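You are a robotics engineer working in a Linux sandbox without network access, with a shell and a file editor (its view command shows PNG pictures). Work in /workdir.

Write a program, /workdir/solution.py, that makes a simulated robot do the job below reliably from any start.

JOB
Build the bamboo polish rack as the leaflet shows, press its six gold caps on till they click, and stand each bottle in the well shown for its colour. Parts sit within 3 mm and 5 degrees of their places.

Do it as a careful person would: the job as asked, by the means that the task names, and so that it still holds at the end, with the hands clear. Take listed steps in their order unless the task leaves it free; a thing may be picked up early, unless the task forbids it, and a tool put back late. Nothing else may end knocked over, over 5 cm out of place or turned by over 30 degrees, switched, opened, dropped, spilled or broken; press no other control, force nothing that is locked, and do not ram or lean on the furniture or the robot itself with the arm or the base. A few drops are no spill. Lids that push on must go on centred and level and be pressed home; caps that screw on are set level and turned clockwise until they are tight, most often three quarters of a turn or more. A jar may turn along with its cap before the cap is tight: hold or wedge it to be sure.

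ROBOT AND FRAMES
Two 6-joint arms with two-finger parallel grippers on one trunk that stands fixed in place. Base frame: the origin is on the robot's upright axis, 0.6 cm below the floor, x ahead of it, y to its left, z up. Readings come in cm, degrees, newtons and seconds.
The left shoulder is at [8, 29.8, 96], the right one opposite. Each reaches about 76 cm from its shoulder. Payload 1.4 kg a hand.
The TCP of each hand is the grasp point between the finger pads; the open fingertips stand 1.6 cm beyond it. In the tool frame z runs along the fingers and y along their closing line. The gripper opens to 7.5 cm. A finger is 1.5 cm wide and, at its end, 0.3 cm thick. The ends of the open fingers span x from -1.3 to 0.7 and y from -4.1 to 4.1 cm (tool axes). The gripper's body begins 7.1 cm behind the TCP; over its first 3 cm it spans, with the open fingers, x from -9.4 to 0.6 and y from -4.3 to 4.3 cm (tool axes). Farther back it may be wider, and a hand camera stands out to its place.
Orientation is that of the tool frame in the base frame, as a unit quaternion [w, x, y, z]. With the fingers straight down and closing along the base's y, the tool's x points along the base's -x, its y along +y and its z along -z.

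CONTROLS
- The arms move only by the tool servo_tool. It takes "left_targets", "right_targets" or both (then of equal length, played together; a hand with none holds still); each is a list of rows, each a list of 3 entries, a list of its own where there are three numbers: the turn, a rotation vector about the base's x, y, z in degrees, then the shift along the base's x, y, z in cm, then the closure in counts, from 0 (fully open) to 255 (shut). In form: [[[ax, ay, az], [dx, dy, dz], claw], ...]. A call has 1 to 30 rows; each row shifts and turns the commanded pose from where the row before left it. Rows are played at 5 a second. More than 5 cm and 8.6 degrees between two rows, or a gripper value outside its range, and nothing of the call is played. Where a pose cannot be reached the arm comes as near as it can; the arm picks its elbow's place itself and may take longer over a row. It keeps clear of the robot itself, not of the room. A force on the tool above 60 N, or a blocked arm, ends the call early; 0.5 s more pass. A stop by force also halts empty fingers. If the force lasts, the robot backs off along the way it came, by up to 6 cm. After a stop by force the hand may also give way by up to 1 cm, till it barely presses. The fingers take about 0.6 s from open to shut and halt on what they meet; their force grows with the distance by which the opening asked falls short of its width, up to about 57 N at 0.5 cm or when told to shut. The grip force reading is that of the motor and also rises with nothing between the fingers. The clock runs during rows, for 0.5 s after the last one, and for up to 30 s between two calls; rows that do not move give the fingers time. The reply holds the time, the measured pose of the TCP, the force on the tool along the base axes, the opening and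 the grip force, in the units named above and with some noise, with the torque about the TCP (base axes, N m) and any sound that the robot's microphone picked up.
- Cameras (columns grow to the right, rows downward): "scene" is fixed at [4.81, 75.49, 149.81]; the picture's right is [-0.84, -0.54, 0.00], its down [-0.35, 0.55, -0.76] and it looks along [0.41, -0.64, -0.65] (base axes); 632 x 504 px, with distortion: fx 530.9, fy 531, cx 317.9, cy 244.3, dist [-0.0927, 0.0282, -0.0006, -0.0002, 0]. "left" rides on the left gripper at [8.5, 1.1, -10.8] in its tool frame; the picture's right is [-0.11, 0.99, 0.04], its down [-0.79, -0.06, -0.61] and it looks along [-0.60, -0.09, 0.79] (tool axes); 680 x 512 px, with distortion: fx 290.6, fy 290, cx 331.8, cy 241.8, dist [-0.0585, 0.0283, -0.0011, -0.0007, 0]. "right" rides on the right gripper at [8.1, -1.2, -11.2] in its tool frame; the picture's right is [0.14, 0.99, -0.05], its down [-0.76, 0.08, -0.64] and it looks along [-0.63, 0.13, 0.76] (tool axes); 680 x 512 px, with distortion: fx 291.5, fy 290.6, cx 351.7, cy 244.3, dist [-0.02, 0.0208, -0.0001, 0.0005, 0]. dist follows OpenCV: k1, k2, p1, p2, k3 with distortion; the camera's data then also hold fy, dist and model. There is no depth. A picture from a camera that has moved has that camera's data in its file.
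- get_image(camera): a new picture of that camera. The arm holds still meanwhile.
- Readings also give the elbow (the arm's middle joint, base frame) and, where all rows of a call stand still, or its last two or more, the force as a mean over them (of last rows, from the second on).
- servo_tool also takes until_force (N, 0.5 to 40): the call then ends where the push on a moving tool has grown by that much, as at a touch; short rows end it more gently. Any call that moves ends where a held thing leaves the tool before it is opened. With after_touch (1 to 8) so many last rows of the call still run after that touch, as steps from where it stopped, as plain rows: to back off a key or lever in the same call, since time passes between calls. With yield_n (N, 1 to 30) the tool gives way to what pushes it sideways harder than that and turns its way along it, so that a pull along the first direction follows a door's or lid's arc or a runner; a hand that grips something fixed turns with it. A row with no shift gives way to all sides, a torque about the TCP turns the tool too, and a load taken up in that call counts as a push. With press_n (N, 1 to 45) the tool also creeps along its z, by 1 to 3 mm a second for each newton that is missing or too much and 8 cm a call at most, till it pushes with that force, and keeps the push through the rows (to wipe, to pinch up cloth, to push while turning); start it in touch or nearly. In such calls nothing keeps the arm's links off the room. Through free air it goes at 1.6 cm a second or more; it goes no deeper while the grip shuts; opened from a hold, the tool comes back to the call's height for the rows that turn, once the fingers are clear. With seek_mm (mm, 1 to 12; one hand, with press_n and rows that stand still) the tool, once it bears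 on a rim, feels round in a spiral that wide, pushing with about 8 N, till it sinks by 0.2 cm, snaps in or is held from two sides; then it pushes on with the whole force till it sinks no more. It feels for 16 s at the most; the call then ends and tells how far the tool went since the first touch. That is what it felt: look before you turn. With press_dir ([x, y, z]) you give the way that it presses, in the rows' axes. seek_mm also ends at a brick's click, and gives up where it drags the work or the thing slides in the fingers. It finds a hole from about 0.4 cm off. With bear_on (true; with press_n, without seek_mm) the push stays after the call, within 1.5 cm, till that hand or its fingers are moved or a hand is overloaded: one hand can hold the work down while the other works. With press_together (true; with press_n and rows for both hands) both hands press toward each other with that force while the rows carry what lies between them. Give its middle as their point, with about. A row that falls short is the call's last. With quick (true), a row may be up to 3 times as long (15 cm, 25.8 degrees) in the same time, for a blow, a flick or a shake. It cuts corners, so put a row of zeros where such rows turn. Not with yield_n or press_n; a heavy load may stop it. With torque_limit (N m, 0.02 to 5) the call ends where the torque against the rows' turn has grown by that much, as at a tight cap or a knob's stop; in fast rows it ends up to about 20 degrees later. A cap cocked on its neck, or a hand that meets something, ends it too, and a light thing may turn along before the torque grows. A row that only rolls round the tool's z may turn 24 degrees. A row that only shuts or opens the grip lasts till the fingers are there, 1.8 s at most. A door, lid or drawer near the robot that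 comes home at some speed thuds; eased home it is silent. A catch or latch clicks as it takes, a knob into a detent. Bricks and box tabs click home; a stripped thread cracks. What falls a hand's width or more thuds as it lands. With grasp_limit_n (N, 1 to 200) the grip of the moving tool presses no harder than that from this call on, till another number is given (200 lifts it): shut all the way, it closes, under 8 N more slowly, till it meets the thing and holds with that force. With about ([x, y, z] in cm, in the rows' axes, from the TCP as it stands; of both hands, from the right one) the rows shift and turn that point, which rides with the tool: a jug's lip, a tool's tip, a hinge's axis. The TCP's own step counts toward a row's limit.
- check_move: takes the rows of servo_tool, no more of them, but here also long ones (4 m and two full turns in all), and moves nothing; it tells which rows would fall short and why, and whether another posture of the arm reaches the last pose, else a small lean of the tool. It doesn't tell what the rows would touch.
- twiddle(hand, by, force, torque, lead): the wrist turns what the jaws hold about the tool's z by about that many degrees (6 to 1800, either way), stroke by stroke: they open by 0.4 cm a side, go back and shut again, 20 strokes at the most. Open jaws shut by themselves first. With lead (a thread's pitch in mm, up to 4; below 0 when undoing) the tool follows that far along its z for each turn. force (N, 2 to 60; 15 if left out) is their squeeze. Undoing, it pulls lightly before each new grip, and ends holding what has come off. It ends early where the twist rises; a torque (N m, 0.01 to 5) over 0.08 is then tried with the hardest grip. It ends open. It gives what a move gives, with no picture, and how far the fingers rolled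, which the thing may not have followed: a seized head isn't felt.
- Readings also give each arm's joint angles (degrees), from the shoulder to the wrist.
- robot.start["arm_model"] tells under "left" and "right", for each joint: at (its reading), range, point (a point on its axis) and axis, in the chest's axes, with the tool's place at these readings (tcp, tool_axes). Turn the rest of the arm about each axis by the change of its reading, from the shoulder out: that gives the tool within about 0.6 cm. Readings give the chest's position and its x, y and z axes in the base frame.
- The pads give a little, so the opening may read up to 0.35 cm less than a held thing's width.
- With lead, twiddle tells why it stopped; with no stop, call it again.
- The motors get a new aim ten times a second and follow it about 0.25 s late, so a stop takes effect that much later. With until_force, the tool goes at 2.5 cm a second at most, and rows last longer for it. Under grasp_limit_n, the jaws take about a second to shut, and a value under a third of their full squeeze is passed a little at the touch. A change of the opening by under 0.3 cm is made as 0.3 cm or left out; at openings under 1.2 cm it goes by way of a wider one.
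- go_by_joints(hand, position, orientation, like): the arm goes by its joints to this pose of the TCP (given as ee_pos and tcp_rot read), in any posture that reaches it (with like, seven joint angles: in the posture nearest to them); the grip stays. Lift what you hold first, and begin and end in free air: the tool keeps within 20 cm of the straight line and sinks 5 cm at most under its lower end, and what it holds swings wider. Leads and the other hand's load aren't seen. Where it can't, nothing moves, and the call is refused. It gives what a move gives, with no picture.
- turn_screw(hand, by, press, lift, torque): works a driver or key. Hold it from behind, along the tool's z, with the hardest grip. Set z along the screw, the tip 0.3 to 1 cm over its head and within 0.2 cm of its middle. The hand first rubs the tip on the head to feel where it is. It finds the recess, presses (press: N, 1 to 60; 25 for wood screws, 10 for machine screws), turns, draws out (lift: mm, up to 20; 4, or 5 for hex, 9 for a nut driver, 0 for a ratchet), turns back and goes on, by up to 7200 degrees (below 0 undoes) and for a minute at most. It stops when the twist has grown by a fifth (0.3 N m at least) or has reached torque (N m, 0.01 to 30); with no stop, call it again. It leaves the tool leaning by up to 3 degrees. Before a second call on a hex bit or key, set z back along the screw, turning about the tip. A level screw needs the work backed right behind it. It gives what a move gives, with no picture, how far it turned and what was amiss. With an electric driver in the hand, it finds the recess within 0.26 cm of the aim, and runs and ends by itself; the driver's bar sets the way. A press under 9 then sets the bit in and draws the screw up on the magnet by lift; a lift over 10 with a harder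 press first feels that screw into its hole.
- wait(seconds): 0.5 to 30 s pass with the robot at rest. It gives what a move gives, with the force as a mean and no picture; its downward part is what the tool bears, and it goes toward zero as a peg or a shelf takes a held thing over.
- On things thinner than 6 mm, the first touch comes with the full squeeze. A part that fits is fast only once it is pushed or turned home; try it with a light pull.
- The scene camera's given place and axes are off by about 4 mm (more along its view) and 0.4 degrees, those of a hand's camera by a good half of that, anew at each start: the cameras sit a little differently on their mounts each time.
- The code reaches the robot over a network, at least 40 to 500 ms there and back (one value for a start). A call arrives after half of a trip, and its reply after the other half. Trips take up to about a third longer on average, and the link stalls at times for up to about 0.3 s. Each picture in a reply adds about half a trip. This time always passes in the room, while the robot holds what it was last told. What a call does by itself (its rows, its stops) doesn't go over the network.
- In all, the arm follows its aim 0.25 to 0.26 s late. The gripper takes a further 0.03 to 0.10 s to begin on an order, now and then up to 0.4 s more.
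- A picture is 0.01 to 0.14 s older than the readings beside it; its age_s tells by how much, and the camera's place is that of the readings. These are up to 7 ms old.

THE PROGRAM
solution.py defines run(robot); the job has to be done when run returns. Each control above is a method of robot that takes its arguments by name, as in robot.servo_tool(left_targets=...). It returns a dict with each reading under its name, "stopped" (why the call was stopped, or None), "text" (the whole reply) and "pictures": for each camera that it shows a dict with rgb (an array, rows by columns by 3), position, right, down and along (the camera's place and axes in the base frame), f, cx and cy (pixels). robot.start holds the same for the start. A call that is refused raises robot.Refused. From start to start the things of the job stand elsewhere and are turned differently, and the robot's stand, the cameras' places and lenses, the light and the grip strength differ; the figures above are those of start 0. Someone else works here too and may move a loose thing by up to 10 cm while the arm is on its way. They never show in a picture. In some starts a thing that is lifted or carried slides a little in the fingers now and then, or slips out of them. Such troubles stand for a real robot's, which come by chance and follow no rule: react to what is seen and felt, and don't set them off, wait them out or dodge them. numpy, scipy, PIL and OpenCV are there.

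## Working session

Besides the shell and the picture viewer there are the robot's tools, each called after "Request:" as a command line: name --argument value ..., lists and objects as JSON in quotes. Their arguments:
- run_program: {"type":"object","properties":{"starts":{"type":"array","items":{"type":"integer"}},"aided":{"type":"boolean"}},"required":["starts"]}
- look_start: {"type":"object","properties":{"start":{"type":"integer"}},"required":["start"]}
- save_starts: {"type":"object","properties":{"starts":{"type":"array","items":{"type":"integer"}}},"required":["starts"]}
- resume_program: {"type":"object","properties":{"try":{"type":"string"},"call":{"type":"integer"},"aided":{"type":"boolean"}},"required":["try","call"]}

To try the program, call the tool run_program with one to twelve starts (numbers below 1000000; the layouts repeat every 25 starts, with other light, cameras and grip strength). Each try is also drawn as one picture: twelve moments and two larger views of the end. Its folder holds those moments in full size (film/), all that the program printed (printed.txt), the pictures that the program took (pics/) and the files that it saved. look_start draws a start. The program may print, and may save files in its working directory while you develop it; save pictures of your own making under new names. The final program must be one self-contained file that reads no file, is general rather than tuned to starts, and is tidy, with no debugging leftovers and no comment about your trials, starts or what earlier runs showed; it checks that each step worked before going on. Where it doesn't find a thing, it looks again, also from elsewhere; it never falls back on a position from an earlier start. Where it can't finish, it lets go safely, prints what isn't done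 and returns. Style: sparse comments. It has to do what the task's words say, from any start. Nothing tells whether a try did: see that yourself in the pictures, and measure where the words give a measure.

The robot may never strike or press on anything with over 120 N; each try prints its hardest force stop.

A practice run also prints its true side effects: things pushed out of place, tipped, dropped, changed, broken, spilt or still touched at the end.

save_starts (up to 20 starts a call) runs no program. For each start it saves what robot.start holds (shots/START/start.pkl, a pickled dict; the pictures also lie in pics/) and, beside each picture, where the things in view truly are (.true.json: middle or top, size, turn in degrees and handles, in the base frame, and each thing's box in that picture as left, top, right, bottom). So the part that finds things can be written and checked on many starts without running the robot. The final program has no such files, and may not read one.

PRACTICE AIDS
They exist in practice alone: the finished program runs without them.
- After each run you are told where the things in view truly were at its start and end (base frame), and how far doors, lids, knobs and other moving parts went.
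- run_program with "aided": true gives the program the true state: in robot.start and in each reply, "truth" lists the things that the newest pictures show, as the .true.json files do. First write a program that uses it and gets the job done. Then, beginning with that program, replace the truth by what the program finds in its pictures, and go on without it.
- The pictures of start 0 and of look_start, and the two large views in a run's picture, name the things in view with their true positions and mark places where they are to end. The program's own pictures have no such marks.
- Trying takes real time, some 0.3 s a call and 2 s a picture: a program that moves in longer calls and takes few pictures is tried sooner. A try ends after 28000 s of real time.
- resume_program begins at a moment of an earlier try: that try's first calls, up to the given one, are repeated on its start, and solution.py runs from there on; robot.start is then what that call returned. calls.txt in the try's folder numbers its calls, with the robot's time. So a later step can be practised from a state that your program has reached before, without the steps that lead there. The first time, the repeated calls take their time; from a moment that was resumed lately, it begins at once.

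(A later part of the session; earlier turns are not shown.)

View /workdir/v/m.png

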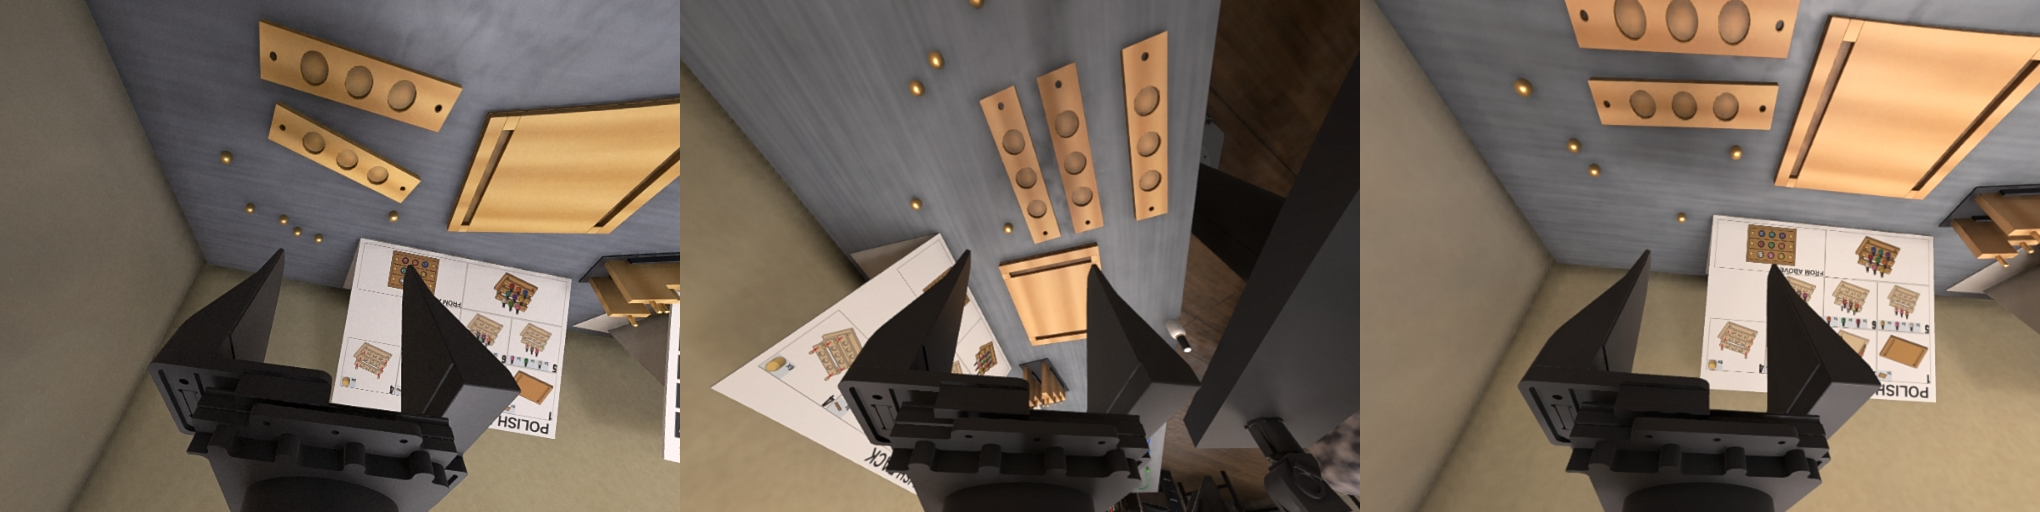

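```bash
cd /workdir && ls && wc -l parts/*.py && cat parts/a_math.py parts/b_shapes.py
```

```text
build.py
ed.py
lib.py
mkcal.py
mont.py
off.py
parts
pics
runs
shots
solution.py
src
start0
t1.py
t10.py
t11.py
t12.py
t13.py
t14.py
t15.py
t16.py
t2.py
t3.py
t4.py
t5.py
t6.py
t7.py
t8.py
t9.py
tab.py
v
x_survey.py
  182 parts/a_math.py
  134 parts/b_shapes.py
  120 parts/c_view.py
  369 parts/d_world.py
   93 parts/e_leaflet.py
  200 parts/f_arm.py
  168 parts/g_survey.py
   72 parts/z_dev.py
 1338 total
"""Builds the bamboo polish rack, clicks its caps on and fills its wells as the leaflet shows.

Units are cm, degrees and newtons. The world frame is the base frame lowered to the table top.
"""
import itertools

import cv2
import numpy as np
from scipy import ndimage
from scipy.optimize import linear_sum_assignment
from scipy.spatial import cKDTree
from scipy.spatial.transform import Rotation


# ---------------------------------------------------------------- geometry

UP = np.array([0.0, 0.0, 1.0])
RAD = np.pi / 180


def rot(v):
    return cv2.Rodrigues(np.asarray(v, float) * RAD)[0]


def rotvec(R):
    return Rotation.from_matrix(R).as_rotvec() / RAD


def rx(a):
    c, s = np.cos(a * RAD), np.sin(a * RAD)
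    return np.array([[1, 0, 0], [0, c, -s], [0, s, c]])


def ry(a):
    c, s = np.cos(a * RAD), np.sin(a * RAD)
    return np.array([[c, 0, s], [0, 1, 0], [-s, 0, c]])


def rz(a):
    c, s = np.cos(a * RAD), np.sin(a * RAD)
    return np.array([[c, -s, 0], [s, c, 0], [0, 0, 1]])


def pose(R=None, p=(0, 0, 0)):
    T = np.eye(4)
    if R is not None:
        T[:3, :3] = R
    T[:3, 3] = p
    return T


def shift(x, y, z):
    return pose(None, (x, y, z))


def about(R, point):
    return pose(R, point - R @ point)


def raised(T, height):
    return shift(0, 0, height) @ T


def inv(T):
    return pose(T[:3, :3].T, -T[:3, :3].T @ T[:3, 3])


def apply(T, points):
    return np.asarray(points, float) @ T[:3, :3].T + T[:3, 3]


def apply_all(poses, points):
    return points @ poses[:, :3, :3].transpose(0, 2, 1) + poses[:, None, :3, 3]


def unit(v):
    v = np.asarray(v, float)
    return v / (np.linalg.norm(v, axis=-1, keepdims=True) + 1e-12)


def wrap(angle, period=360.0):
    return (angle + period / 2) % period - period / 2


def yaw_of(T):
    return np.arctan2(T[1, 0], T[0, 0]) / RAD


def lean_of(T):
    return np.arccos(np.clip(T[2, 2], -1, 1)) / RAD


def nudge(twist):
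    """The pose for a small motion: rotation vector, then shift."""
    return pose(rot(twist[:3]), twist[3:])


def nudges(twists):
    poses = np.tile(np.eye(4), (len(twists), 1, 1))
    poses[:, :3, :3] = Rotation.from_rotvec(twists[:, :3] * RAD).as_matrix()
    poses[:, :3, 3] = twists[:, 3:]
    return poses


def twist_of(T):
    return np.r_[rotvec(T[:3, :3]), T[:3, 3]]


def adjoint(T):
    """Turns a twist in the frame T into the same motion in the frame that T is given in."""
    R, (x, y, z) = T[:3, :3], T[:3, 3]
    A = np.zeros((6, 6))
    A[:3, :3] = A[3:, 3:] = R
    A[3:, :3] = RAD * np.array([[0, -z, y], [z, 0, -x], [-y, x, 0]]) @ R
    return A


def blend(A, B, share):
    return A @ nudge(twist_of(inv(A) @ B) * share)


def lattice(*axes):
    return np.stack(np.meshgrid(*axes, indexing="ij"), -1).reshape(-1, len(axes)).astype(float)


# ---------------------------------------------------------------- arm kinematics

SIGN = {"left": 1.0, "right": -1.0}
UPPER_ARM, FOREARM, WRIST, HAND, HAND_OFFSET, ELBOW_BEND = 26.4, 25.23, 7.39, 16.66, 4.42, 13.76
LOW_LIMIT = np.array([-100, -40, 22, -86, -85, -115.0])
HIGH_LIMIT = np.array([100, 110, 165, 86, 85, 115.0])


def mount_of(hand):
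    return np.array([6.0, 30.0 * SIGN[hand], 96.0])


def links(hand, q):
    """Frames of upper arm, forearm, wrist, hand and tool; q is azimuth, shoulder, elbow, pitch, yaw, roll."""
    upper = pose(rz(q[0]), mount_of(hand)) @ pose(ry(q[1]), (2.0, 0, 0))
    fore = upper @ pose(ry(q[2] - ELBOW_BEND), (0, 0, UPPER_ARM))
    wrist = fore @ pose(ry(q[3] + ELBOW_BEND), (0, 0, FOREARM))
    palm = wrist @ pose(rx(q[4]) @ rz(q[5]), (0, 0, WRIST))
    return upper, fore, wrist, palm, palm @ shift(HAND_OFFSET, 0, HAND)


def fk(hand, q):
    return links(hand, q)[-1]


def ik(hand, T):
    w = apply(T, (-HAND_OFFSET, 0, -HAND)) - mount_of(hand)
    azimuth = np.arctan2(w[1], w[0]) / RAD
    M = rz(-azimuth) @ T[:3, :3]
    pitch = np.arctan2(M[0, 2], M[2, 2]) % (2 * np.pi)
    r, z = np.hypot(w[0], w[1]) - 2.0 - WRIST * np.sin(pitch), w[2] - WRIST * np.cos(pitch)
    cosine = (r * r + z * z - UPPER_ARM ** 2 - FOREARM ** 2) / (2 * UPPER_ARM * FOREARM)
    if abs(cosine) >= 1:
        return None
    bend = np.arccos(cosine)
    shoulder = (np.arctan2(r, z) - np.arctan2(FOREARM * np.sin(bend), UPPER_ARM + FOREARM * cosine)) / RAD
    elbow = bend / RAD + ELBOW_BEND
    return np.array([azimuth, shoulder, elbow, pitch / RAD - shoulder - elbow,
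                     np.arcsin(np.clip(-M[1, 2], -1, 1)) / RAD, np.arctan2(M[1, 0], M[1, 1]) / RAD])


def gravity_load(q):
    """Torque of the arm's own weight on the shoulder, elbow, pitch and yaw joints, in kg m."""
    upper, fore, pitch, yaw = np.array([q[1], q[1] + q[2] - ELBOW_BEND, q[1] + q[2] + q[3], q[4]]) * RAD
    wrist = 0.144 * np.sin(pitch)
    elbow = wrist + 0.505 * np.sin(fore)
    return np.array([elbow + 0.845 * np.sin(upper), elbow, wrist, 0.08 * np.sin(yaw) * np.cos(pitch)])


def tool_rot(heading, tilt, roll=0.0):
    """Fingers down, then tilted so that they point toward the heading."""
    return rz(heading) @ ry(180 - tilt) @ rz(roll)


def read_pose(reply, hand):
    w, x, y, z = reply[hand + "_tcp_rot"]
    return pose(Rotation.from_quat([x, y, z, w]).as_matrix(), reply[hand + "_ee_pos"])


# ---------------------------------------------------------------- the parts, at their nominal size

BASE_TOP, SLOT_FLOOR, SLOT_X = 1.6, 0.6, 9.4
ROW_Y, STEP_TOP, PEG_HEIGHT, PEG_RADIUS = (-5.0, 0.0, 5.0), (2.6, 5.2, 7.8), 2.15, 0.3
SHELF_TOP, WELL_FLOOR, WELL_X = 1.15, 0.3, (-5.0, 0.0, 5.0)
HOLDER_TOP = 0.5


def line(a, b):
    a, b = np.array(a, float), np.array(b, float)
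    count = max(2, int(np.linalg.norm(b - a) / 0.7))
    along = (np.arange(count)[:, None] + 0.5) / count * 0.92 + 0.04
    return np.hstack([a + along * (b - a), np.tile(unit(b - a), (count, 1))])


def loop(corners):
    return np.vstack([line(a, b) for a, b in zip(corners, np.roll(corners, 1, 0))])


def prism(corners, depth):
    corners = np.array(corners, float)
    return np.vstack([loop(corners), loop(corners + depth)] + [line(c, c + depth) for c in corners])


def oblong(half_x, half_y, z=0.0, x=0.0):
    return [(x - half_x, -half_y, z), (x + half_x, -half_y, z), (x + half_x, half_y, z), (x - half_x, half_y, z)]


def ring(centre, radius, count):
    a = np.arange(count) * 2 * np.pi / count
    return np.c_[np.array(centre) + radius * np.c_[np.cos(a), np.sin(a), 0 * a], -np.sin(a), np.cos(a), 0 * a]


class Shape:
    """A kind of part: boxes and turned pieces, its sharp edges, inner points by paint, and the ways it can rest."""

    def __init__(self, name, period, core, rests, boxes=(), turned=(), edges=()):
        self.name, self.period, self.core, self.rests = name, period, core, rests
        self.edges = np.vstack([np.zeros((0, 6)), *edges])
        self.turned = [(np.array([0, y, 0.0]), np.array(profile)) for y, profile in turned]
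        solids = [(*low, *high, False) for low, high in boxes]
        for (_, y, _), profile in self.turned:
            r = profile[:, 0].max()
            solids.append((-r, y - r, profile[0, 1], r, y + r, profile[-1, 1], True))
        solids = np.array(solids, float)
        self.centres, self.halves = (solids[:, :3] + solids[:, 3:6]) / 2, (solids[:, 3:6] - solids[:, :3]) / 2
        self.is_round = solids[:, 6] > 0
        self.hulls = [lattice(*zip(low, high)) for low, high in boxes]
        self.hulls += [np.vstack([ring(foot + UP * z, r, 8)[:, :3] for r, z in profile]) for foot, profile in self.turned]
        self.skin = np.vstack(self.hulls + [self.edges[::2, :3]])
        self.middle = (self.skin.min(0) + self.skin.max(0)) / 2
        self.radius = np.linalg.norm(self.skin - self.middle, axis=1).max()

    def outline(self, eye):
        """Points and tangents on the edges and on the silhouette as seen from the eye."""
        found = [self.edges]
        for foot, profile in self.turned:
            sight = unit(eye - foot - UP * profile[:, 1].mean())
            across = unit([-sight[1], sight[0] + 1e-6, 0])
            k = np.diff(profile[:, 1]).argmax()
            for side in (-across, across):
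                found.append(line(*(foot + r * side + z * UP for r, z in profile[k:k + 2])))
            count = int(3 + 4 * profile[k, 0])
            a = (np.arange(2 * count)[:, None] + 0.5) * np.pi / count
            out = np.cos(a) * across + np.sin(a) * np.cross(sight, across)
            flat = np.hypot(out[:, 0], out[:, 1])
            r, z = profile[(np.c_[flat, out[:, 2]] @ profile.T).argmax(1)].T
            found.append(np.c_[foot + np.c_[out[:, :2] * (r / flat)[:, None], z], np.cross(out, sight)])
        found = np.vstack(found)
        return found[:, :3], found[:, 3:]

    def blocks(self, points, eye):
        """Which points have this shape between them and the eye."""
        start = points[:, None] - self.centres
        way = (eye - points)[:, None] + 1e-9
        halves = self.halves - np.where(self.is_round, 0.15 * self.halves[:, 0], 0.03)[:, None]
        halves[self.is_round, 2] -= 0.2 * self.halves[self.is_round, 0]
        a, b = (-halves - start) / way, (halves - start) / way
        enter, leave = np.maximum(np.minimum(a, b).max(2), 0), np.minimum(np.maximum(a, b).min(2), 1)
        nearest = np.clip(-(start * way)[..., :2].sum(2) / (way[..., :2] ** 2).sum(2), enter, leave)
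        passes = np.linalg.norm((start + nearest[..., None] * way)[..., :2], axis=2) > halves[:, 0]
        return ((leave > enter) & ~(passes & self.is_round)).any(1)

    def distance(self, points):
        d = np.abs(points[:, None] - self.centres)
        d[:, self.is_round, 0] = np.hypot(d[:, self.is_round, 0], d[:, self.is_round, 1])
        d[:, self.is_round, 1] = 0
        d -= self.halves
        return (np.linalg.norm(np.maximum(d, 0), axis=2) + np.minimum(d.max(2), 0)).min(1)


def make_side():
    outline, boxes, pegs, core = [(-0.6, 7.5, 0), (-0.6, -7.5, 0)], [], [], []
    for y, top in zip(ROW_Y, STEP_TOP):
        outline += [(-0.6, y - 2.5, top), (-0.6, y + 2.5, top)]
        boxes.append(((-0.6, y - 2.5, 0), (0.6, 7.5, top)))
        pegs.append((y, [(PEG_RADIUS, top), (PEG_RADIUS, top + PEG_HEIGHT)]))
        core += [(0, y + dy, z) for dy in (-2.2, -0.7, 0.7, 2.2) for z in np.arange(top - 0.3, 1, -2.2)]
        core.append((0, y, top + 1.6))
    lying = [pose(ry(a), (0, 0, 0.6)) for a in (-90, 90)]
    return Shape("side", 360, {"wood": np.array(core)}, [shift(0, 0, HOLDER_TOP), pose()] + lying,
                 boxes, pegs, [prism(outline, (1.2, 0, 0))])


SIDE = make_side()
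BASE = Shape("base", 180, {"wood": lattice(np.linspace(-11.2, 11.2, 8), np.linspace(-8.4, 8.4, 6), [1.3])}, [pose()],
             [((-11.8, -9, 0), (11.8, 9, BASE_TOP))], (),
             [prism(oblong(11.8, 9), (0, 0, BASE_TOP))] + [loop(oblong(0.655, 7.56, BASE_TOP, x)) for x in (-SLOT_X, SLOT_X)])
SHELF = Shape("shelf", 180, {"wood": lattice(np.linspace(-10.4, 10.4, 12), (-2, 2), [0.8])}, [pose()],
              [((-10.8, -2.35, 0), (10.8, 2.35, SHELF_TOP))], (),
              [prism(oblong(10.8, 2.35), (0, 0, SHELF_TOP))] + [ring((x, 0, SHELF_TOP), 0.345, 8) for x in (-SLOT_X, SLOT_X)]
              + [ring((x, 0, SHELF_TOP), 1.515, 14) for x in WELL_X])
CAP = Shape("cap", 0, {"wood": np.vstack([ring((0, 0, z), 0.35, 4)[:, :3] for z in (0.5, 1.0)])},
            [pose(), pose(rx(180), (0, 0, 1.55)), pose(ry(90), (0, 0, 0.8))],
            turned=[(0, [(0.8, 0), (0.8, 1.1), (0.64, 1.38), (0.3, 1.52), (0, 1.55)])])
BOTTLE = Shape("bottle", 0, {"dark": np.vstack([ring((0, 0, z), 0.35, 4)[:, :3] for z in (4.3, 5.1)]),
                             "colour": np.vstack([ring((0, 0, z), 1.0, 5)[:, :3] for z in (0.8, 2.0)])},
               [pose(), pose(ry(90), (0, 0, 1.4))],
               turned=[(0, [(1.25, 0), (1.4, 0.25), (1.4, 2.9), (1.2, 3.35), (0.8, 3.6)]), (0, [(0.8, 3.85), (0.7, 6.9)])],
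               edges=[ring((0, 0, 6.95), 0.56, 8)])
HOLDER_RAILS = Shape("rails", 180, {}, [], [((-1.3, -5.0, -0.5), (1.3, 5.0, 1.1))])


def finger_pieces(width):
    """Convex pieces of the gripper in the tool frame."""
    levels = [(1.6, -0.5, 0.3), (-1.0, -2.3, 0.75), (-5.3, -7.1, 2.4), (-7.1, -8.6, 2.4)]
    pieces = []
    for side in (-1, 1):
        slices = [side * np.array([0, width / 2, 0]) + [(0.6, 0, z), (0.6, side * out, z), (far, 0, z), (far, side * out, z)]
                  for z, far, out in levels]
        pieces += [np.vstack(pair) for pair in zip(slices, slices[1:])]
    return pieces + [lattice((-9.4, 0.6), (-4.6, 4.6), (-6.2, -10.5))]
```

```bash
cd /workdir && cat parts/c_view.py parts/d_world.py
```

```text
# ---------------------------------------------------------------- pictures

class View:
    """One picture from a hand camera, with the joint readings that it was taken at."""

    def __init__(self, hand, picture, q, width):
        self.hand, self.q, self.width = hand, q, width
        self.focal = np.array([picture["f"], picture.get("fy", picture["f"])])
        self.centre = np.array([picture["cx"], picture["cy"]])
        self.dist = np.array(picture.get("dist", np.zeros(5)), float)
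        self.rgb = np.asarray(picture["rgb"], np.uint8)
        self.size = np.array(self.rgb.shape[1::-1])
        self.play = np.zeros(6)
        self.pose = self.clear = self.grey = None
        self.cache = {}

    def project(self, points):
        """Pixels of points given in the camera's frame."""
        z = np.maximum(points[..., 2], 0.05)
        x, y = points[..., 0] / z, points[..., 1] / z
        r = np.minimum(x * x + y * y, 4)
        k1, k2, p1, p2 = self.dist[:4]
        gain = 1 + k1 * r + k2 * r * r + np.clip(2 * (p1 * y + p2 * x), -0.1, 0.1)
        return np.stack([x * gain + p2 * r, y * gain + p1 * r], -1) * self.focal + self.centre

    def pixels(self, points):
        return self.project(apply(inv(self.pose), points))

    def rays(self, uv):
        camera = np.array([[self.focal[0], 0, self.centre[0]], [0, self.focal[1], self.centre[1]], [0, 0, 1]])
        flat = cv2.undistortPoints(np.asarray(uv, float).reshape(-1, 1, 2), camera, self.dist)[:, 0]
        return np.c_[flat, np.ones(len(flat))]

    def cover(self, hulls, grow):
        """Mask of convex pieces given in the camera's frame."""
        mask = np.zeros(self.rgb.shape[:2], np.uint8)
        for hull in hulls:
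            if hull[:, 2].min() > 1:
                cv2.fillConvexPoly(mask, cv2.convexHull(self.project(hull).round().astype(np.int32)), 1)
        return cv2.dilate(mask, np.ones((2 * grow + 1, 2 * grow + 1), np.uint8)) > 0

    def hide_gripper(self, camera_in_tool):
        pieces = finger_pieces(self.width) + [lattice((-8, -0.5), (-4, 4), (-10, -14))]
        self.clear = ~self.cover([apply(inv(camera_in_tool), piece) for piece in pieces], 4)
        self.clear[:4] = self.clear[-4:] = self.clear[:, :4] = self.clear[:, -4:] = False

    def at(self, image, uv, *layer):
        column, row = (np.clip(uv[..., k] + 0.5, 0, self.size[k] - 1).astype(int) for k in (0, 1))
        return image[(*layer, row, column)]

    def kept(self, key, make):
        if key not in self.cache:
            self.cache[key] = make()
        return self.cache[key]

    def smooth(self):
        return self.kept("smooth", lambda: cv2.GaussianBlur(self.rgb.astype(np.float32), (0, 0), 0.7))

    def tones(self):
        """Logarithms of red to green, green to blue and brightness."""
        def make():
            r, g, b = cv2.split(np.log(self.smooth() + 4))
            return np.dstack([r - g, g - b, np.maximum(np.maximum(r, g), b)])
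        return self.kept("tones", make)

    def paint(self, name):
        """1 where the picture shows that paint, -1 where it doesn't, 0 where the gripper is in the way."""
        def make():
            red, yellow, light = cv2.split(self.tones() - self.grey.astype(np.float32))
            tint = np.hypot(red, yellow)
            dark = (light < -0.6) & (tint < 0.25 - 0.15 * np.minimum(light + 1, 0))
            if name == "wood":
                match = (red > 0.03) & (red < 0.55) & (yellow > 0.2) & (red + yellow > 0.36) & (yellow > 0.9 * red)
            elif name == "dark":
                # From overhead, a bottle's coloured top hides its black cap.
                below = ring((0, 0, -100), 48, 24)[:, :3] @ self.pose[:3, :3]
                return (2 * dark.astype(np.int8) - 1) * (self.clear & ~self.cover([np.maximum(below, (-999, -999, 5))], 0))
            elif name == "table":
                match = (tint < 0.13) & (light > -0.55) & (light < 0.35)
            else:
                match = ~dark
            return (2 * match.astype(np.int8) - 1) * self.clear
        return self.kept(name, make)

    def votes(self, name, points, mask):
        uv = self.pixels(points)
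        return self.at(self.paint(name), uv).astype(int) * self.at(mask, uv)

    def edge_distances(self):
        """For six directions of an edge's normal, the distance to the nearest such edge."""
        def make():
            dx, dy = (cv2.Sobel(self.smooth(), cv2.CV_32F, *order) for order in ((1, 0), (0, 1)))
            rows, columns = np.nonzero(cv2.Canny(dx.astype(np.int16), dy.astype(np.int16), 35, 70, L2gradient=True))
            dx, dy = dx[rows, columns], dy[rows, columns]
            angle = np.arctan2(2 * (dx * dy).sum(1), (dx * dx - dy * dy).sum(1)) / 2 / RAD
            maps = np.ones((6, *self.rgb.shape[:2]), np.uint8)
            for k, layer in enumerate(maps):
                alike = np.abs(wrap(angle - 30 * k, 180)) < 27
                layer[rows[alike], columns[alike]] = 0
                layer[:] = np.minimum(4 * cv2.distanceTransform(layer, cv2.DIST_L2, 3), 255)
            return maps
        return self.kept("edges", make)

    def find_edges(self, uv, normal, reach):
        """Offset along each normal to the most likely edge within reach, and whether there is one."""
        steps = np.arange(-np.ceil(reach.max()) - 1, np.ceil(reach.max()) + 1.01, 0.5)
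        spots = uv[:, None] + steps[:, None] * normal[:, None]
        profile = 0
        for aside in (-1.2, 0, 1.2):
            spot = (spots + aside * (normal[:, None, ::-1] * (1, -1))).astype(np.float32)
            profile = profile + cv2.remap(self.smooth(), spot, None, cv2.INTER_CUBIC, borderMode=cv2.BORDER_REPLICATE) / 3
        slope = np.linalg.norm(profile[:, 2:] - profile[:, :-2], axis=2)
        before, here, after, steps = slope[:, :-2], slope[:, 1:-1], slope[:, 2:], steps[2:-2]
        peak = (here >= before) & (here > after) & (here > 6) & (np.abs(steps) <= reach[:, None])
        score = peak * np.minimum(here, 25) * np.exp(-0.5 * (steps / (0.6 * reach[:, None])) ** 2)
        best = np.arange(len(uv)), score.argmax(1)
        bend = np.minimum(before[best] - 2 * here[best] + after[best], -1e-6)
        return steps[best[1]] + np.clip(0.25 * (before[best] - after[best]) / bend, -0.5, 0.5), score[best] > 0


# ---------------------------------------------------------------- what is where

RESTING = np.array([0.15, 0.15, 0, 0, 0, 0.02])


def on_table(reach, turn):
    """Uncertainty of a thing that lies flat, as a twist in level axes."""
    return RESTING + (0, 0, turn, reach, reach, 0)


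class Thing:
    """A part. Its pose is kept relative to its carrier: the table (None), a hand (its name) or the base."""

    def __init__(self, shape, index):
        self.shape, self.slots = shape, slice(index, index + 6)
        self.carrier = self.local = self.fit = self.colour = None
        self.in_holder = self.lost = False


class World:
    """A Kalman filter over the arms' kinematic errors and the poses of the parts, fed by edges in the pictures."""

    HEIGHT, SCALE = 0, 1
    ARM = {"left": slice(2, 30), "right": slice(30, 58)}
    OFFSET, SAG, STAND, MOUNT, PLAY = slice(0, 6), slice(6, 10), slice(10, 16), slice(16, 22), slice(22, 28)
    ARM_DOUBT = np.array([1, 1, 1, 4, 3, 3, 0.3, 0.3, 2, 3, 0.3, 0.5, 0.01, 1.5, 1.5, 1.5,
                          0.25, 0.25, 0.25, 0.2, 0.2, 0.3, 0.1, 0.04, 0.04, 0.08, 0.1, 0.1])

    def __init__(self, brackets, table_height):
        self.brackets, self.things, self.grey = brackets, [], {}
        self.furniture = []
        self.x = np.zeros(58)
        self.x[:2] = table_height, 0.96
        self.P = np.diag(np.r_[1.5, 0.03, self.ARM_DOUBT, self.ARM_DOUBT] ** 2)
        for hand in SIGN:
            self.x[self.ARM[hand]][self.SAG] = 0.35, 0.3, 3.5, 5.0
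            # However the joints err, the fingertips are read to within about a centimetre.
            A = self.arm_jacobians(hand, np.array([0, 20, 95, 65, 0, 0]))[0][3:]
            A[:, self.HEIGHT] = 0
            self.P -= self.P @ A.T @ np.linalg.solve(A @ self.P @ A.T + 0.5 * np.eye(3), A @ self.P)
        self.first_doubt = self.P.copy()

    @property
    def scale(self):
        return self.x[self.SCALE]

    def stand(self, hand):
        pivot = mount_of(hand)
        return shift(*(pivot - UP * self.x[self.HEIGHT])) @ nudge(self.x[self.ARM[hand]][self.STAND]) @ shift(*-pivot)

    def joint_errors(self, hand, q):
        errors = self.x[self.ARM[hand]]
        return errors[self.OFFSET] + errors[self.PLAY] + np.r_[0, errors[self.SAG] * gravity_load(q), 0]

    def tool(self, hand, q):
        """Where the tool truly is at these joint readings."""
        return self.stand(hand) @ fk(hand, q + self.joint_errors(hand, q))

    def joints(self, hand, T):
        """The readings at which the tool truly is at T, or None out of reach."""
        q = ik(hand, inv(self.stand(hand)) @ T)
        return None if q is None else q - self.joint_errors(hand, q - self.joint_errors(hand, q))

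    def bracket(self, hand):
        return self.brackets[hand] @ nudge(self.x[self.ARM[hand]][self.MOUNT])

    def arm_jacobians(self, hand, q):
        """Twists of the tool and of the camera, each in its own frame, for a change of each state."""
        tool = self.tool(hand, q)
        J = np.zeros((6, len(self.P)))
        for k in [self.HEIGHT, *range(58)[self.ARM[hand]]]:
            self.x[k] += 1e-4
            D = inv(tool) @ self.tool(hand, q)
            self.x[k] -= 1e-4
            J[:, k] = np.array([D[2, 1] / RAD, D[0, 2] / RAD, D[1, 0] / RAD, *D[:3, 3]]) / 1e-4
        camera = adjoint(inv(self.bracket(hand))) @ J
        camera[:, self.ARM[hand]][:, self.MOUNT] = np.eye(6)
        return J, camera

    def all(self, shape):
        return [thing for thing in self.things if thing.shape is shape]

    def place_of(self, thing, tool=None):
        if thing.carrier is None:
            return thing.local
        return (tool if thing.carrier in SIGN else thing.carrier.local) @ thing.local

    def middle_of(self, thing):
        return apply(self.place_of(thing), thing.shape.middle * self.scale)

    def standing(self):
        return [thing for thing in self.things if thing.carrier not in SIGN and not thing.lost]

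    def fixtures(self):
        return [(PLATFORM, shift(0, 0, -self.x[self.HEIGHT]))] + self.furniture

    def add(self, shape, T, doubt):
        thing = Thing(shape, len(self.P))
        self.P = np.pad(self.P, (0, 6))
        self.things.append(thing)
        self.put(thing, None, T, doubt)
        return thing

    def put(self, thing, carrier, local, doubt):
        thing.carrier, thing.local, thing.lost, thing.in_holder = carrier, local, False, False
        self.P[thing.slots] = self.P[:, thing.slots] = 0
        self.loosen(thing, doubt)

    def loosen(self, thing, doubt, pivot=None):
        """Adds uncertainty, given as a twist along the carrier's axes about the pivot."""
        A = adjoint(inv(thing.local) @ shift(*(thing.local[:3, 3] if pivot is None else pivot))) * doubt
        self.P[thing.slots, thing.slots] += A @ A.T

    def age(self, held):
        """Lets old pictures count for less, and allows for a slip of the held part."""
        drift = np.r_[0, 0, self.ARM_DOUBT, self.ARM_DOUBT] * 0.004
        self.P[:58, :58] += np.diag(drift ** 2)
        for thing in self.standing():
            self.loosen(thing, np.array([0.02, 0.02, 0.03, 0.015, 0.015, 0.002]) * (0.4 if thing.carrier else 1))
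        if held:
            self.loosen(held, np.array([0.05, 0.5, 0.05, 0.04, 0.005, 0.04]), np.zeros(3))

    def forget_calibration(self):
        self.P[:58] = self.P[:, :58] = 0
        self.P[:58, :58] = self.first_doubt / 4

    def locate(self, view):
        """Sets the view's camera pose from the present calibration."""
        self.x[self.ARM[view.hand]][self.PLAY] = view.play
        view.pose = self.tool(view.hand, view.q) @ self.bracket(view.hand)
        view.grey = self.grey.get(view.hand)
        if view.clear is None:
            view.hide_gripper(self.bracket(view.hand))

    def hidden(self, points, eye, placed):
        out = np.zeros(len(points), bool)
        rays = unit(points - eye)
        for shape, T in placed:
            to_middle = apply(T, shape.middle * self.scale) - eye
            near = (to_middle @ to_middle - (rays @ to_middle) ** 2 < shape.radius ** 2) & ~out
            if near.any():
                out[near] = shape.blocks(apply(inv(T), points[near]) / self.scale, apply(inv(T), eye) / self.scale)
        return out

    def visible_outline(self, view, shape, T, placed):
        """Local points, pixels and pixel normals of the edges that the view should show."""
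        eye = view.pose[:3, 3]
        points, tangents = shape.outline(apply(inv(T), eye) / self.scale)
        points = points * self.scale
        seen = inv(view.pose) @ T
        uv = view.project(apply(seen, points))
        keep = view.at(view.clear, uv)
        keep[keep] = ~self.hidden(apply(T, points[keep]), eye, placed)
        points, uv = points[keep], uv[keep]
        normal = unit(view.project(apply(seen, points + 0.02 * tangents[keep])) - uv)[:, ::-1] * (1, -1)
        return points, uv, normal

    def agreement(self, shape, poses, views, outlines=None, blur=3.0, masks=None):
        """How well each pose agrees with the paint in the views and, given outlines, with their edges."""
        paint = {name: np.zeros((2, len(poses))) for name in shape.core}
        edge = np.zeros((2, len(poses)))
        for k, view in enumerate(views):
            seen = inv(view.pose) @ poses
            for name, points in shape.core.items():
                uv = view.project(apply_all(seen, points * self.scale))
                votes = view.at(view.paint(name), uv) * (view.at(masks[k], uv) if masks else 1)
                paint[name] += votes.mean(1), np.abs(votes).mean(1)
            if outlines and len(outlines[k][0]):
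                points, _, normal = outlines[k]
                uv = view.project(apply_all(seen, points))
                layer = np.round(np.arctan2(normal[:, 1], normal[:, 0]) / RAD / 30).astype(int) % 6
                clear = view.at(view.clear, uv)
                near = np.maximum(0, 1 - view.at(view.edge_distances(), uv, layer) / (4 * blur))
                edge[0] += np.where(clear, near, 0.3).sum(1)
                edge[1] += len(points)
        return np.min([votes / (count + 0.1) for votes, count in paint.values()], 0), edge[0] / (edge[1] + 1)

    def settle(self, shape, T, spread, views, placed=(), masks=None, count=400, rounds=5):
        """Samples poses round T, ever closer, for the one that agrees best. Gives it with both agreements."""
        random = np.random.default_rng(0)
        mean, weigh = np.zeros(6), np.linalg.inv(spread + 1e-8 * np.eye(6))
        for _ in range(rounds):
            centre = T @ nudge(mean)
            outlines = [self.visible_outline(view, shape, centre, [(shape, centre), *placed]) for view in views]
            outlines = [[part[::1 + len(part) // 90] for part in outline] for outline in outlines]
            twists = mean + random.standard_normal((count, 6)) @ np.linalg.cholesky(spread + 1e-8 * np.eye(6)).T
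            twists[0] = mean
            nearest = min(np.linalg.norm(view.pose[:3, 3] - centre[:3, 3]) for view in views)
            blur = np.clip(1.5 * self.scatter(shape, spread) * views[0].focal[0] / nearest, 3, 40)
            paint, edge = self.agreement(shape, T @ nudges(twists), views, outlines, blur, masks)
            score = 0.5 * paint + edge - 0.002 * ((twists @ weigh) * twists).sum(1)
            best = twists[np.argsort(-score)[:count // 16]]
            mean, spread = best[0], (best - best[0]).T @ (best - best[0]) / len(best) * 0.6 + 0.02 * spread
        paint, edge = self.agreement(shape, (T @ nudge(mean))[None], views, outlines, 3.0, masks)
        return T @ nudge(mean), paint[0], edge[0]

    @staticmethod
    def scatter(shape, spread):
        """Roughly how far the points of a shape stray under this covariance of its twist."""
        points = shape.skin[::1 + len(shape.skin) // 12] * (1 if shape.period else UP)
        rows = np.concatenate([np.cross(points[:, None], np.eye(3)) * RAD, np.tile(np.eye(3), (len(points), 1, 1))], 2)
        return np.sqrt(max(((rows @ spread) * rows).sum() / len(points) / 2, 0))

    def observe(self, view, skip=()):
        """Corrects arm and parts by one picture. Each part's fit becomes the share of its edges that were found."""
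        hand = view.hand
        play = np.arange(58)[self.ARM[hand]][self.PLAY]
        self.P[play] = self.P[:, play] = 0
        self.P[play, play] = self.ARM_DOUBT[self.PLAY] ** 2
        self.locate(view)
        tool_J, camera_J = self.arm_jacobians(hand, view.q)
        present = [thing for thing in self.things if not thing.lost and (thing.carrier == hand or thing.carrier not in SIGN)]
        prior_x, prior_places = self.x.copy(), [thing.local for thing in self.things]
        for thing in self.things:
            thing.fit = None

        def assume(change):
            self.x = prior_x + change[:58]
            for thing, local in zip(self.things, prior_places):
                thing.local = local @ nudge(change[thing.slots])
            tool = self.tool(hand, view.q)
            view.pose, view.play = tool @ self.bracket(hand), self.x[play]
            places = {thing: self.place_of(thing, tool) for thing in present}
            solids = [(thing.shape, T) for thing, T in places.items()]
            return tool, places, solids + [(HOLDER_RAILS, T) for thing, T in places.items() if thing.in_holder]

        def relative_jacobian(thing):
            back = inv(places[thing])
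            A = -adjoint(back @ view.pose) @ camera_J
            A[:, thing.slots] += np.eye(6)
            if thing.carrier == hand:
                A += adjoint(back @ tool) @ tool_J
            elif thing.carrier is not None:
                A[:, thing.carrier.slots] += adjoint(inv(thing.local))
            return A

        change, doubt = np.zeros(len(self.P)), self.P
        tool, places, solids = assume(change)
        shown = {}
        for thing in present:
            if thing not in skip and np.linalg.norm(places[thing][:3, 3] - view.pose[:3, 3]) < 58:
                count = len(self.visible_outline(view, thing.shape, places[thing], solids)[0])
                if count >= (25 if thing.shape.period else 8):
                    shown[thing] = count
        reach = {}
        for thing in sorted(shown, key=shown.get, reverse=True):
            A = relative_jacobian(thing)
            spread = A @ doubt @ A.T
            zoom = view.focal[0] / np.linalg.norm(apply(places[thing], thing.shape.middle) - view.pose[:3, 3])
            reach[thing] = 2.5 * self.scatter(thing.shape, spread) * zoom
            if reach[thing] > 8:
                others = [solid for solid in solids if solid[1] is not places[thing] or solid[0] is HOLDER_RAILS]
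                T, paint, edge = self.settle(thing.shape, places[thing], spread, [view], others, count=800, rounds=7)
                if edge > 0.4:
                    noise = np.diag(np.repeat([(2 / zoom / thing.shape.radius / RAD) ** 2, (1 / zoom) ** 2], 3))
                    gain = doubt @ A.T @ np.linalg.inv(spread + noise)
                    change, doubt = change + gain @ twist_of(inv(places[thing]) @ T), doubt - gain @ A @ doubt
                    tool, places, solids = assume(change)

        rounds = 5 if max(reach.values(), default=0) > 4 else 3
        information = np.zeros_like(self.P)
        for step in range(rounds):
            blocks = []
            for thing in shown:
                points, uv, normal = self.visible_outline(view, thing.shape, places[thing], solids)
                points, uv, normal = (part[lone_edges(uv, normal)] for part in (points, uv, normal))
                if len(points) < 6:
                    continue
                span = max(2.0, np.clip(reach[thing], 3, 7) * 0.65 ** step)
                offset, found = view.find_edges(uv, normal, np.full(len(uv), span))
                thing.fit = np.mean(found & (np.abs(offset) < 1.2))
                if step >= rounds - 1 and thing.fit < 0.3:
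                    continue
                seen = inv(view.pose) @ places[thing]
                moved = view.project(apply(seen, points[:, None] + 0.01 * np.eye(3))) - uv[:, None]
                slope = (moved * normal[:, None]).sum(2) / 0.01
                rows = np.c_[np.cross(points, slope) * RAD, slope, (slope * points).sum(1) / self.scale]
                A = np.vstack([relative_jacobian(thing), np.eye(len(self.P))[self.SCALE]])
                noise = span / 4 * (1.5 if thing.shape.period else 2.5) * max(1, found.sum() / 50) ** 0.5
                blocks.append((A, rows[found], offset[found] + rows[found] @ (A @ change), span / 3.5, noise))
            for _ in range(3):
                information, pull = np.zeros_like(self.P), np.zeros(len(self.P))
                for A, rows, target, soft, noise in blocks:
                    weight = 1 / (1 + ((target - rows @ (A @ change)) / soft) ** 2) / noise ** 2
                    information += A.T @ ((rows.T * weight) @ rows) @ A
                    pull += A.T @ (rows.T @ (weight * target))
                change = np.linalg.solve(np.eye(len(pull)) + self.P @ information, self.P @ pull)
            tool, places, solids = assume(change)
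        P = np.linalg.solve(np.eye(len(change)) + self.P @ information, self.P)
        self.P = (P + P.T) / 2

    def search(self, shape, views, rests, most, cells, spread=(0.3, 0.3, 3, 0.4, 0.4, 0.1), least=(0.3, 0.55)):
        """Poses of up to so many parts of this shape, over these spots of the table, that no known part accounts for."""
        placed = [(thing.shape, self.place_of(thing)) for thing in self.standing()]
        masks = [~view.cover([apply(inv(view.pose) @ T, hull * self.scale) for other, T in placed for hull in other.hulls], 2)
                 for view in views]
        heart = next(iter(shape.core.values())).mean(0) * self.scale
        guesses = []
        for rest in rests:
            rest = pose(rest[:3, :3], rest[:3, 3] * self.scale)
            spots = cells
            for name, core in list(shape.core.items())[:None if rest[2, 2] > 0.9 else 1]:
                height = UP * apply(rest, core.mean(0) * self.scale)[2]
                votes = np.array([view.votes(name, spots + height, mask) for view, mask in zip(views, masks)])
                spots = spots[votes.sum(0) > 0.2 * np.abs(votes).sum(0) + min(1.0, 0.3 * len(views))]
            spots = spots + UP * apply(rest, heart)[2]
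            spots = np.random.default_rng(0).permutation(spots)[:4000]
            period = shape.period if abs(rest[2, 2]) > 0.9 else 360
            for yaw in np.arange(0, period or 1, 6 if shape.period else 15):
                R = rz(yaw) @ rest[:3, :3]
                poses = np.tile(pose(R), (len(spots), 1, 1))
                poses[:, :3, 3] = spots - R @ heart
                guesses.append(poses)
        guesses = np.concatenate(guesses)
        guesses = guesses[self.plausible(shape, guesses, views, masks)]
        paint = self.agreement(shape, guesses, views, masks=masks)[0]
        corners = apply_all(guesses, shape.skin[::1 + len(shape.skin) // 8])
        tried = []
        core = np.vstack(list(shape.core.values())) * self.scale
        while len(tried) < 12 + 6 * most and len(paint) and paint.max() > 0.3:
            k = paint.argmax()
            A = adjoint(pose(guesses[k][:3, :3].T)) * spread
            near = self.best_views(views, guesses[k])
            T, _, edge = result = self.settle(shape, guesses[k], A @ A.T, near, placed, masks, 160, 3)
            if edge > least[1] - 0.15:
                T, _, edge = result = self.settle(shape, T, A @ A.T / 3, near, placed, masks, 160, 4)
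            tried.append(result)
            paint[np.linalg.norm(corners - corners[k], axis=2).max(1) < 1.0 + 0.1 * shape.radius] = -1
            if edge > 0.7:
                inside = shape.distance(apply_all(inv(T) @ guesses, core).reshape(-1, 3) / self.scale) < 0.4
                paint[inside.reshape(len(guesses), -1).mean(1) > 0.3] = -1
        found = []
        for T, paint, edge in sorted(tried, key=lambda result: -0.5 * result[1] - result[2]):
            apart = all(other.distance(apply(inv(U) @ T, core) / self.scale).min() > 0.1
                        for other, U in placed + [(shape, U) for U, _ in found])
            if paint > least[0] and edge > least[1] + 0.4 * max(0, 0.8 - paint) and apart and len(found) < most:
                found.append((T, 0.5 * paint + edge))
        return found

    def plausible(self, shape, guesses, views, masks):
        """Indices of the best guesses by a quick test of a few inner points."""
        name, core = next(iter(shape.core.items()))
        order = np.argsort(-np.linalg.norm(core - core.mean(0), axis=1))
        keep, misses = np.arange(len(guesses)), np.zeros(len(guesses))
        for tested, point in enumerate(core[order] * self.scale):
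            spots = guesses[keep, :3, :3] @ point + guesses[keep, :3, 3]
            misses[keep] += sum(view.votes(name, spots, mask) for view, mask in zip(views, masks)) < 0
            keep = keep[misses[keep] <= 2 + 0.15 * tested]
        return keep[np.argsort(misses[keep] + np.random.default_rng(0).random(len(keep)))[:6000]]

    @staticmethod
    def best_views(views, T):
        """The nearest few views of a place, and a spread of the others."""
        showing = [view for view in views if view.at(view.clear, view.pixels(T[:3, 3]))] or views
        showing = sorted(showing, key=lambda view: np.linalg.norm(view.pose[:3, 3] - T[:3, 3]))
        return showing[:3] + showing[3:11][::1 + len(showing) // 8]


def lone_edges(uv, normal):
    """Leaves out edges that run so close beside another that the picture merges them."""
    keep = np.ones(len(uv), bool)
    if len(uv) > 1:
        a, b = cKDTree(uv).query_pairs(12, output_type="ndarray").T
        gap = np.abs(((uv[a] - uv[b]) * normal[a]).sum(1))
        twins = (np.abs((normal[a] * normal[b]).sum(1)) > 0.985) & (gap > 0.8) & (gap < 2.8)
        keep[a[twins]] = keep[b[twins]] = False
    return keep
```

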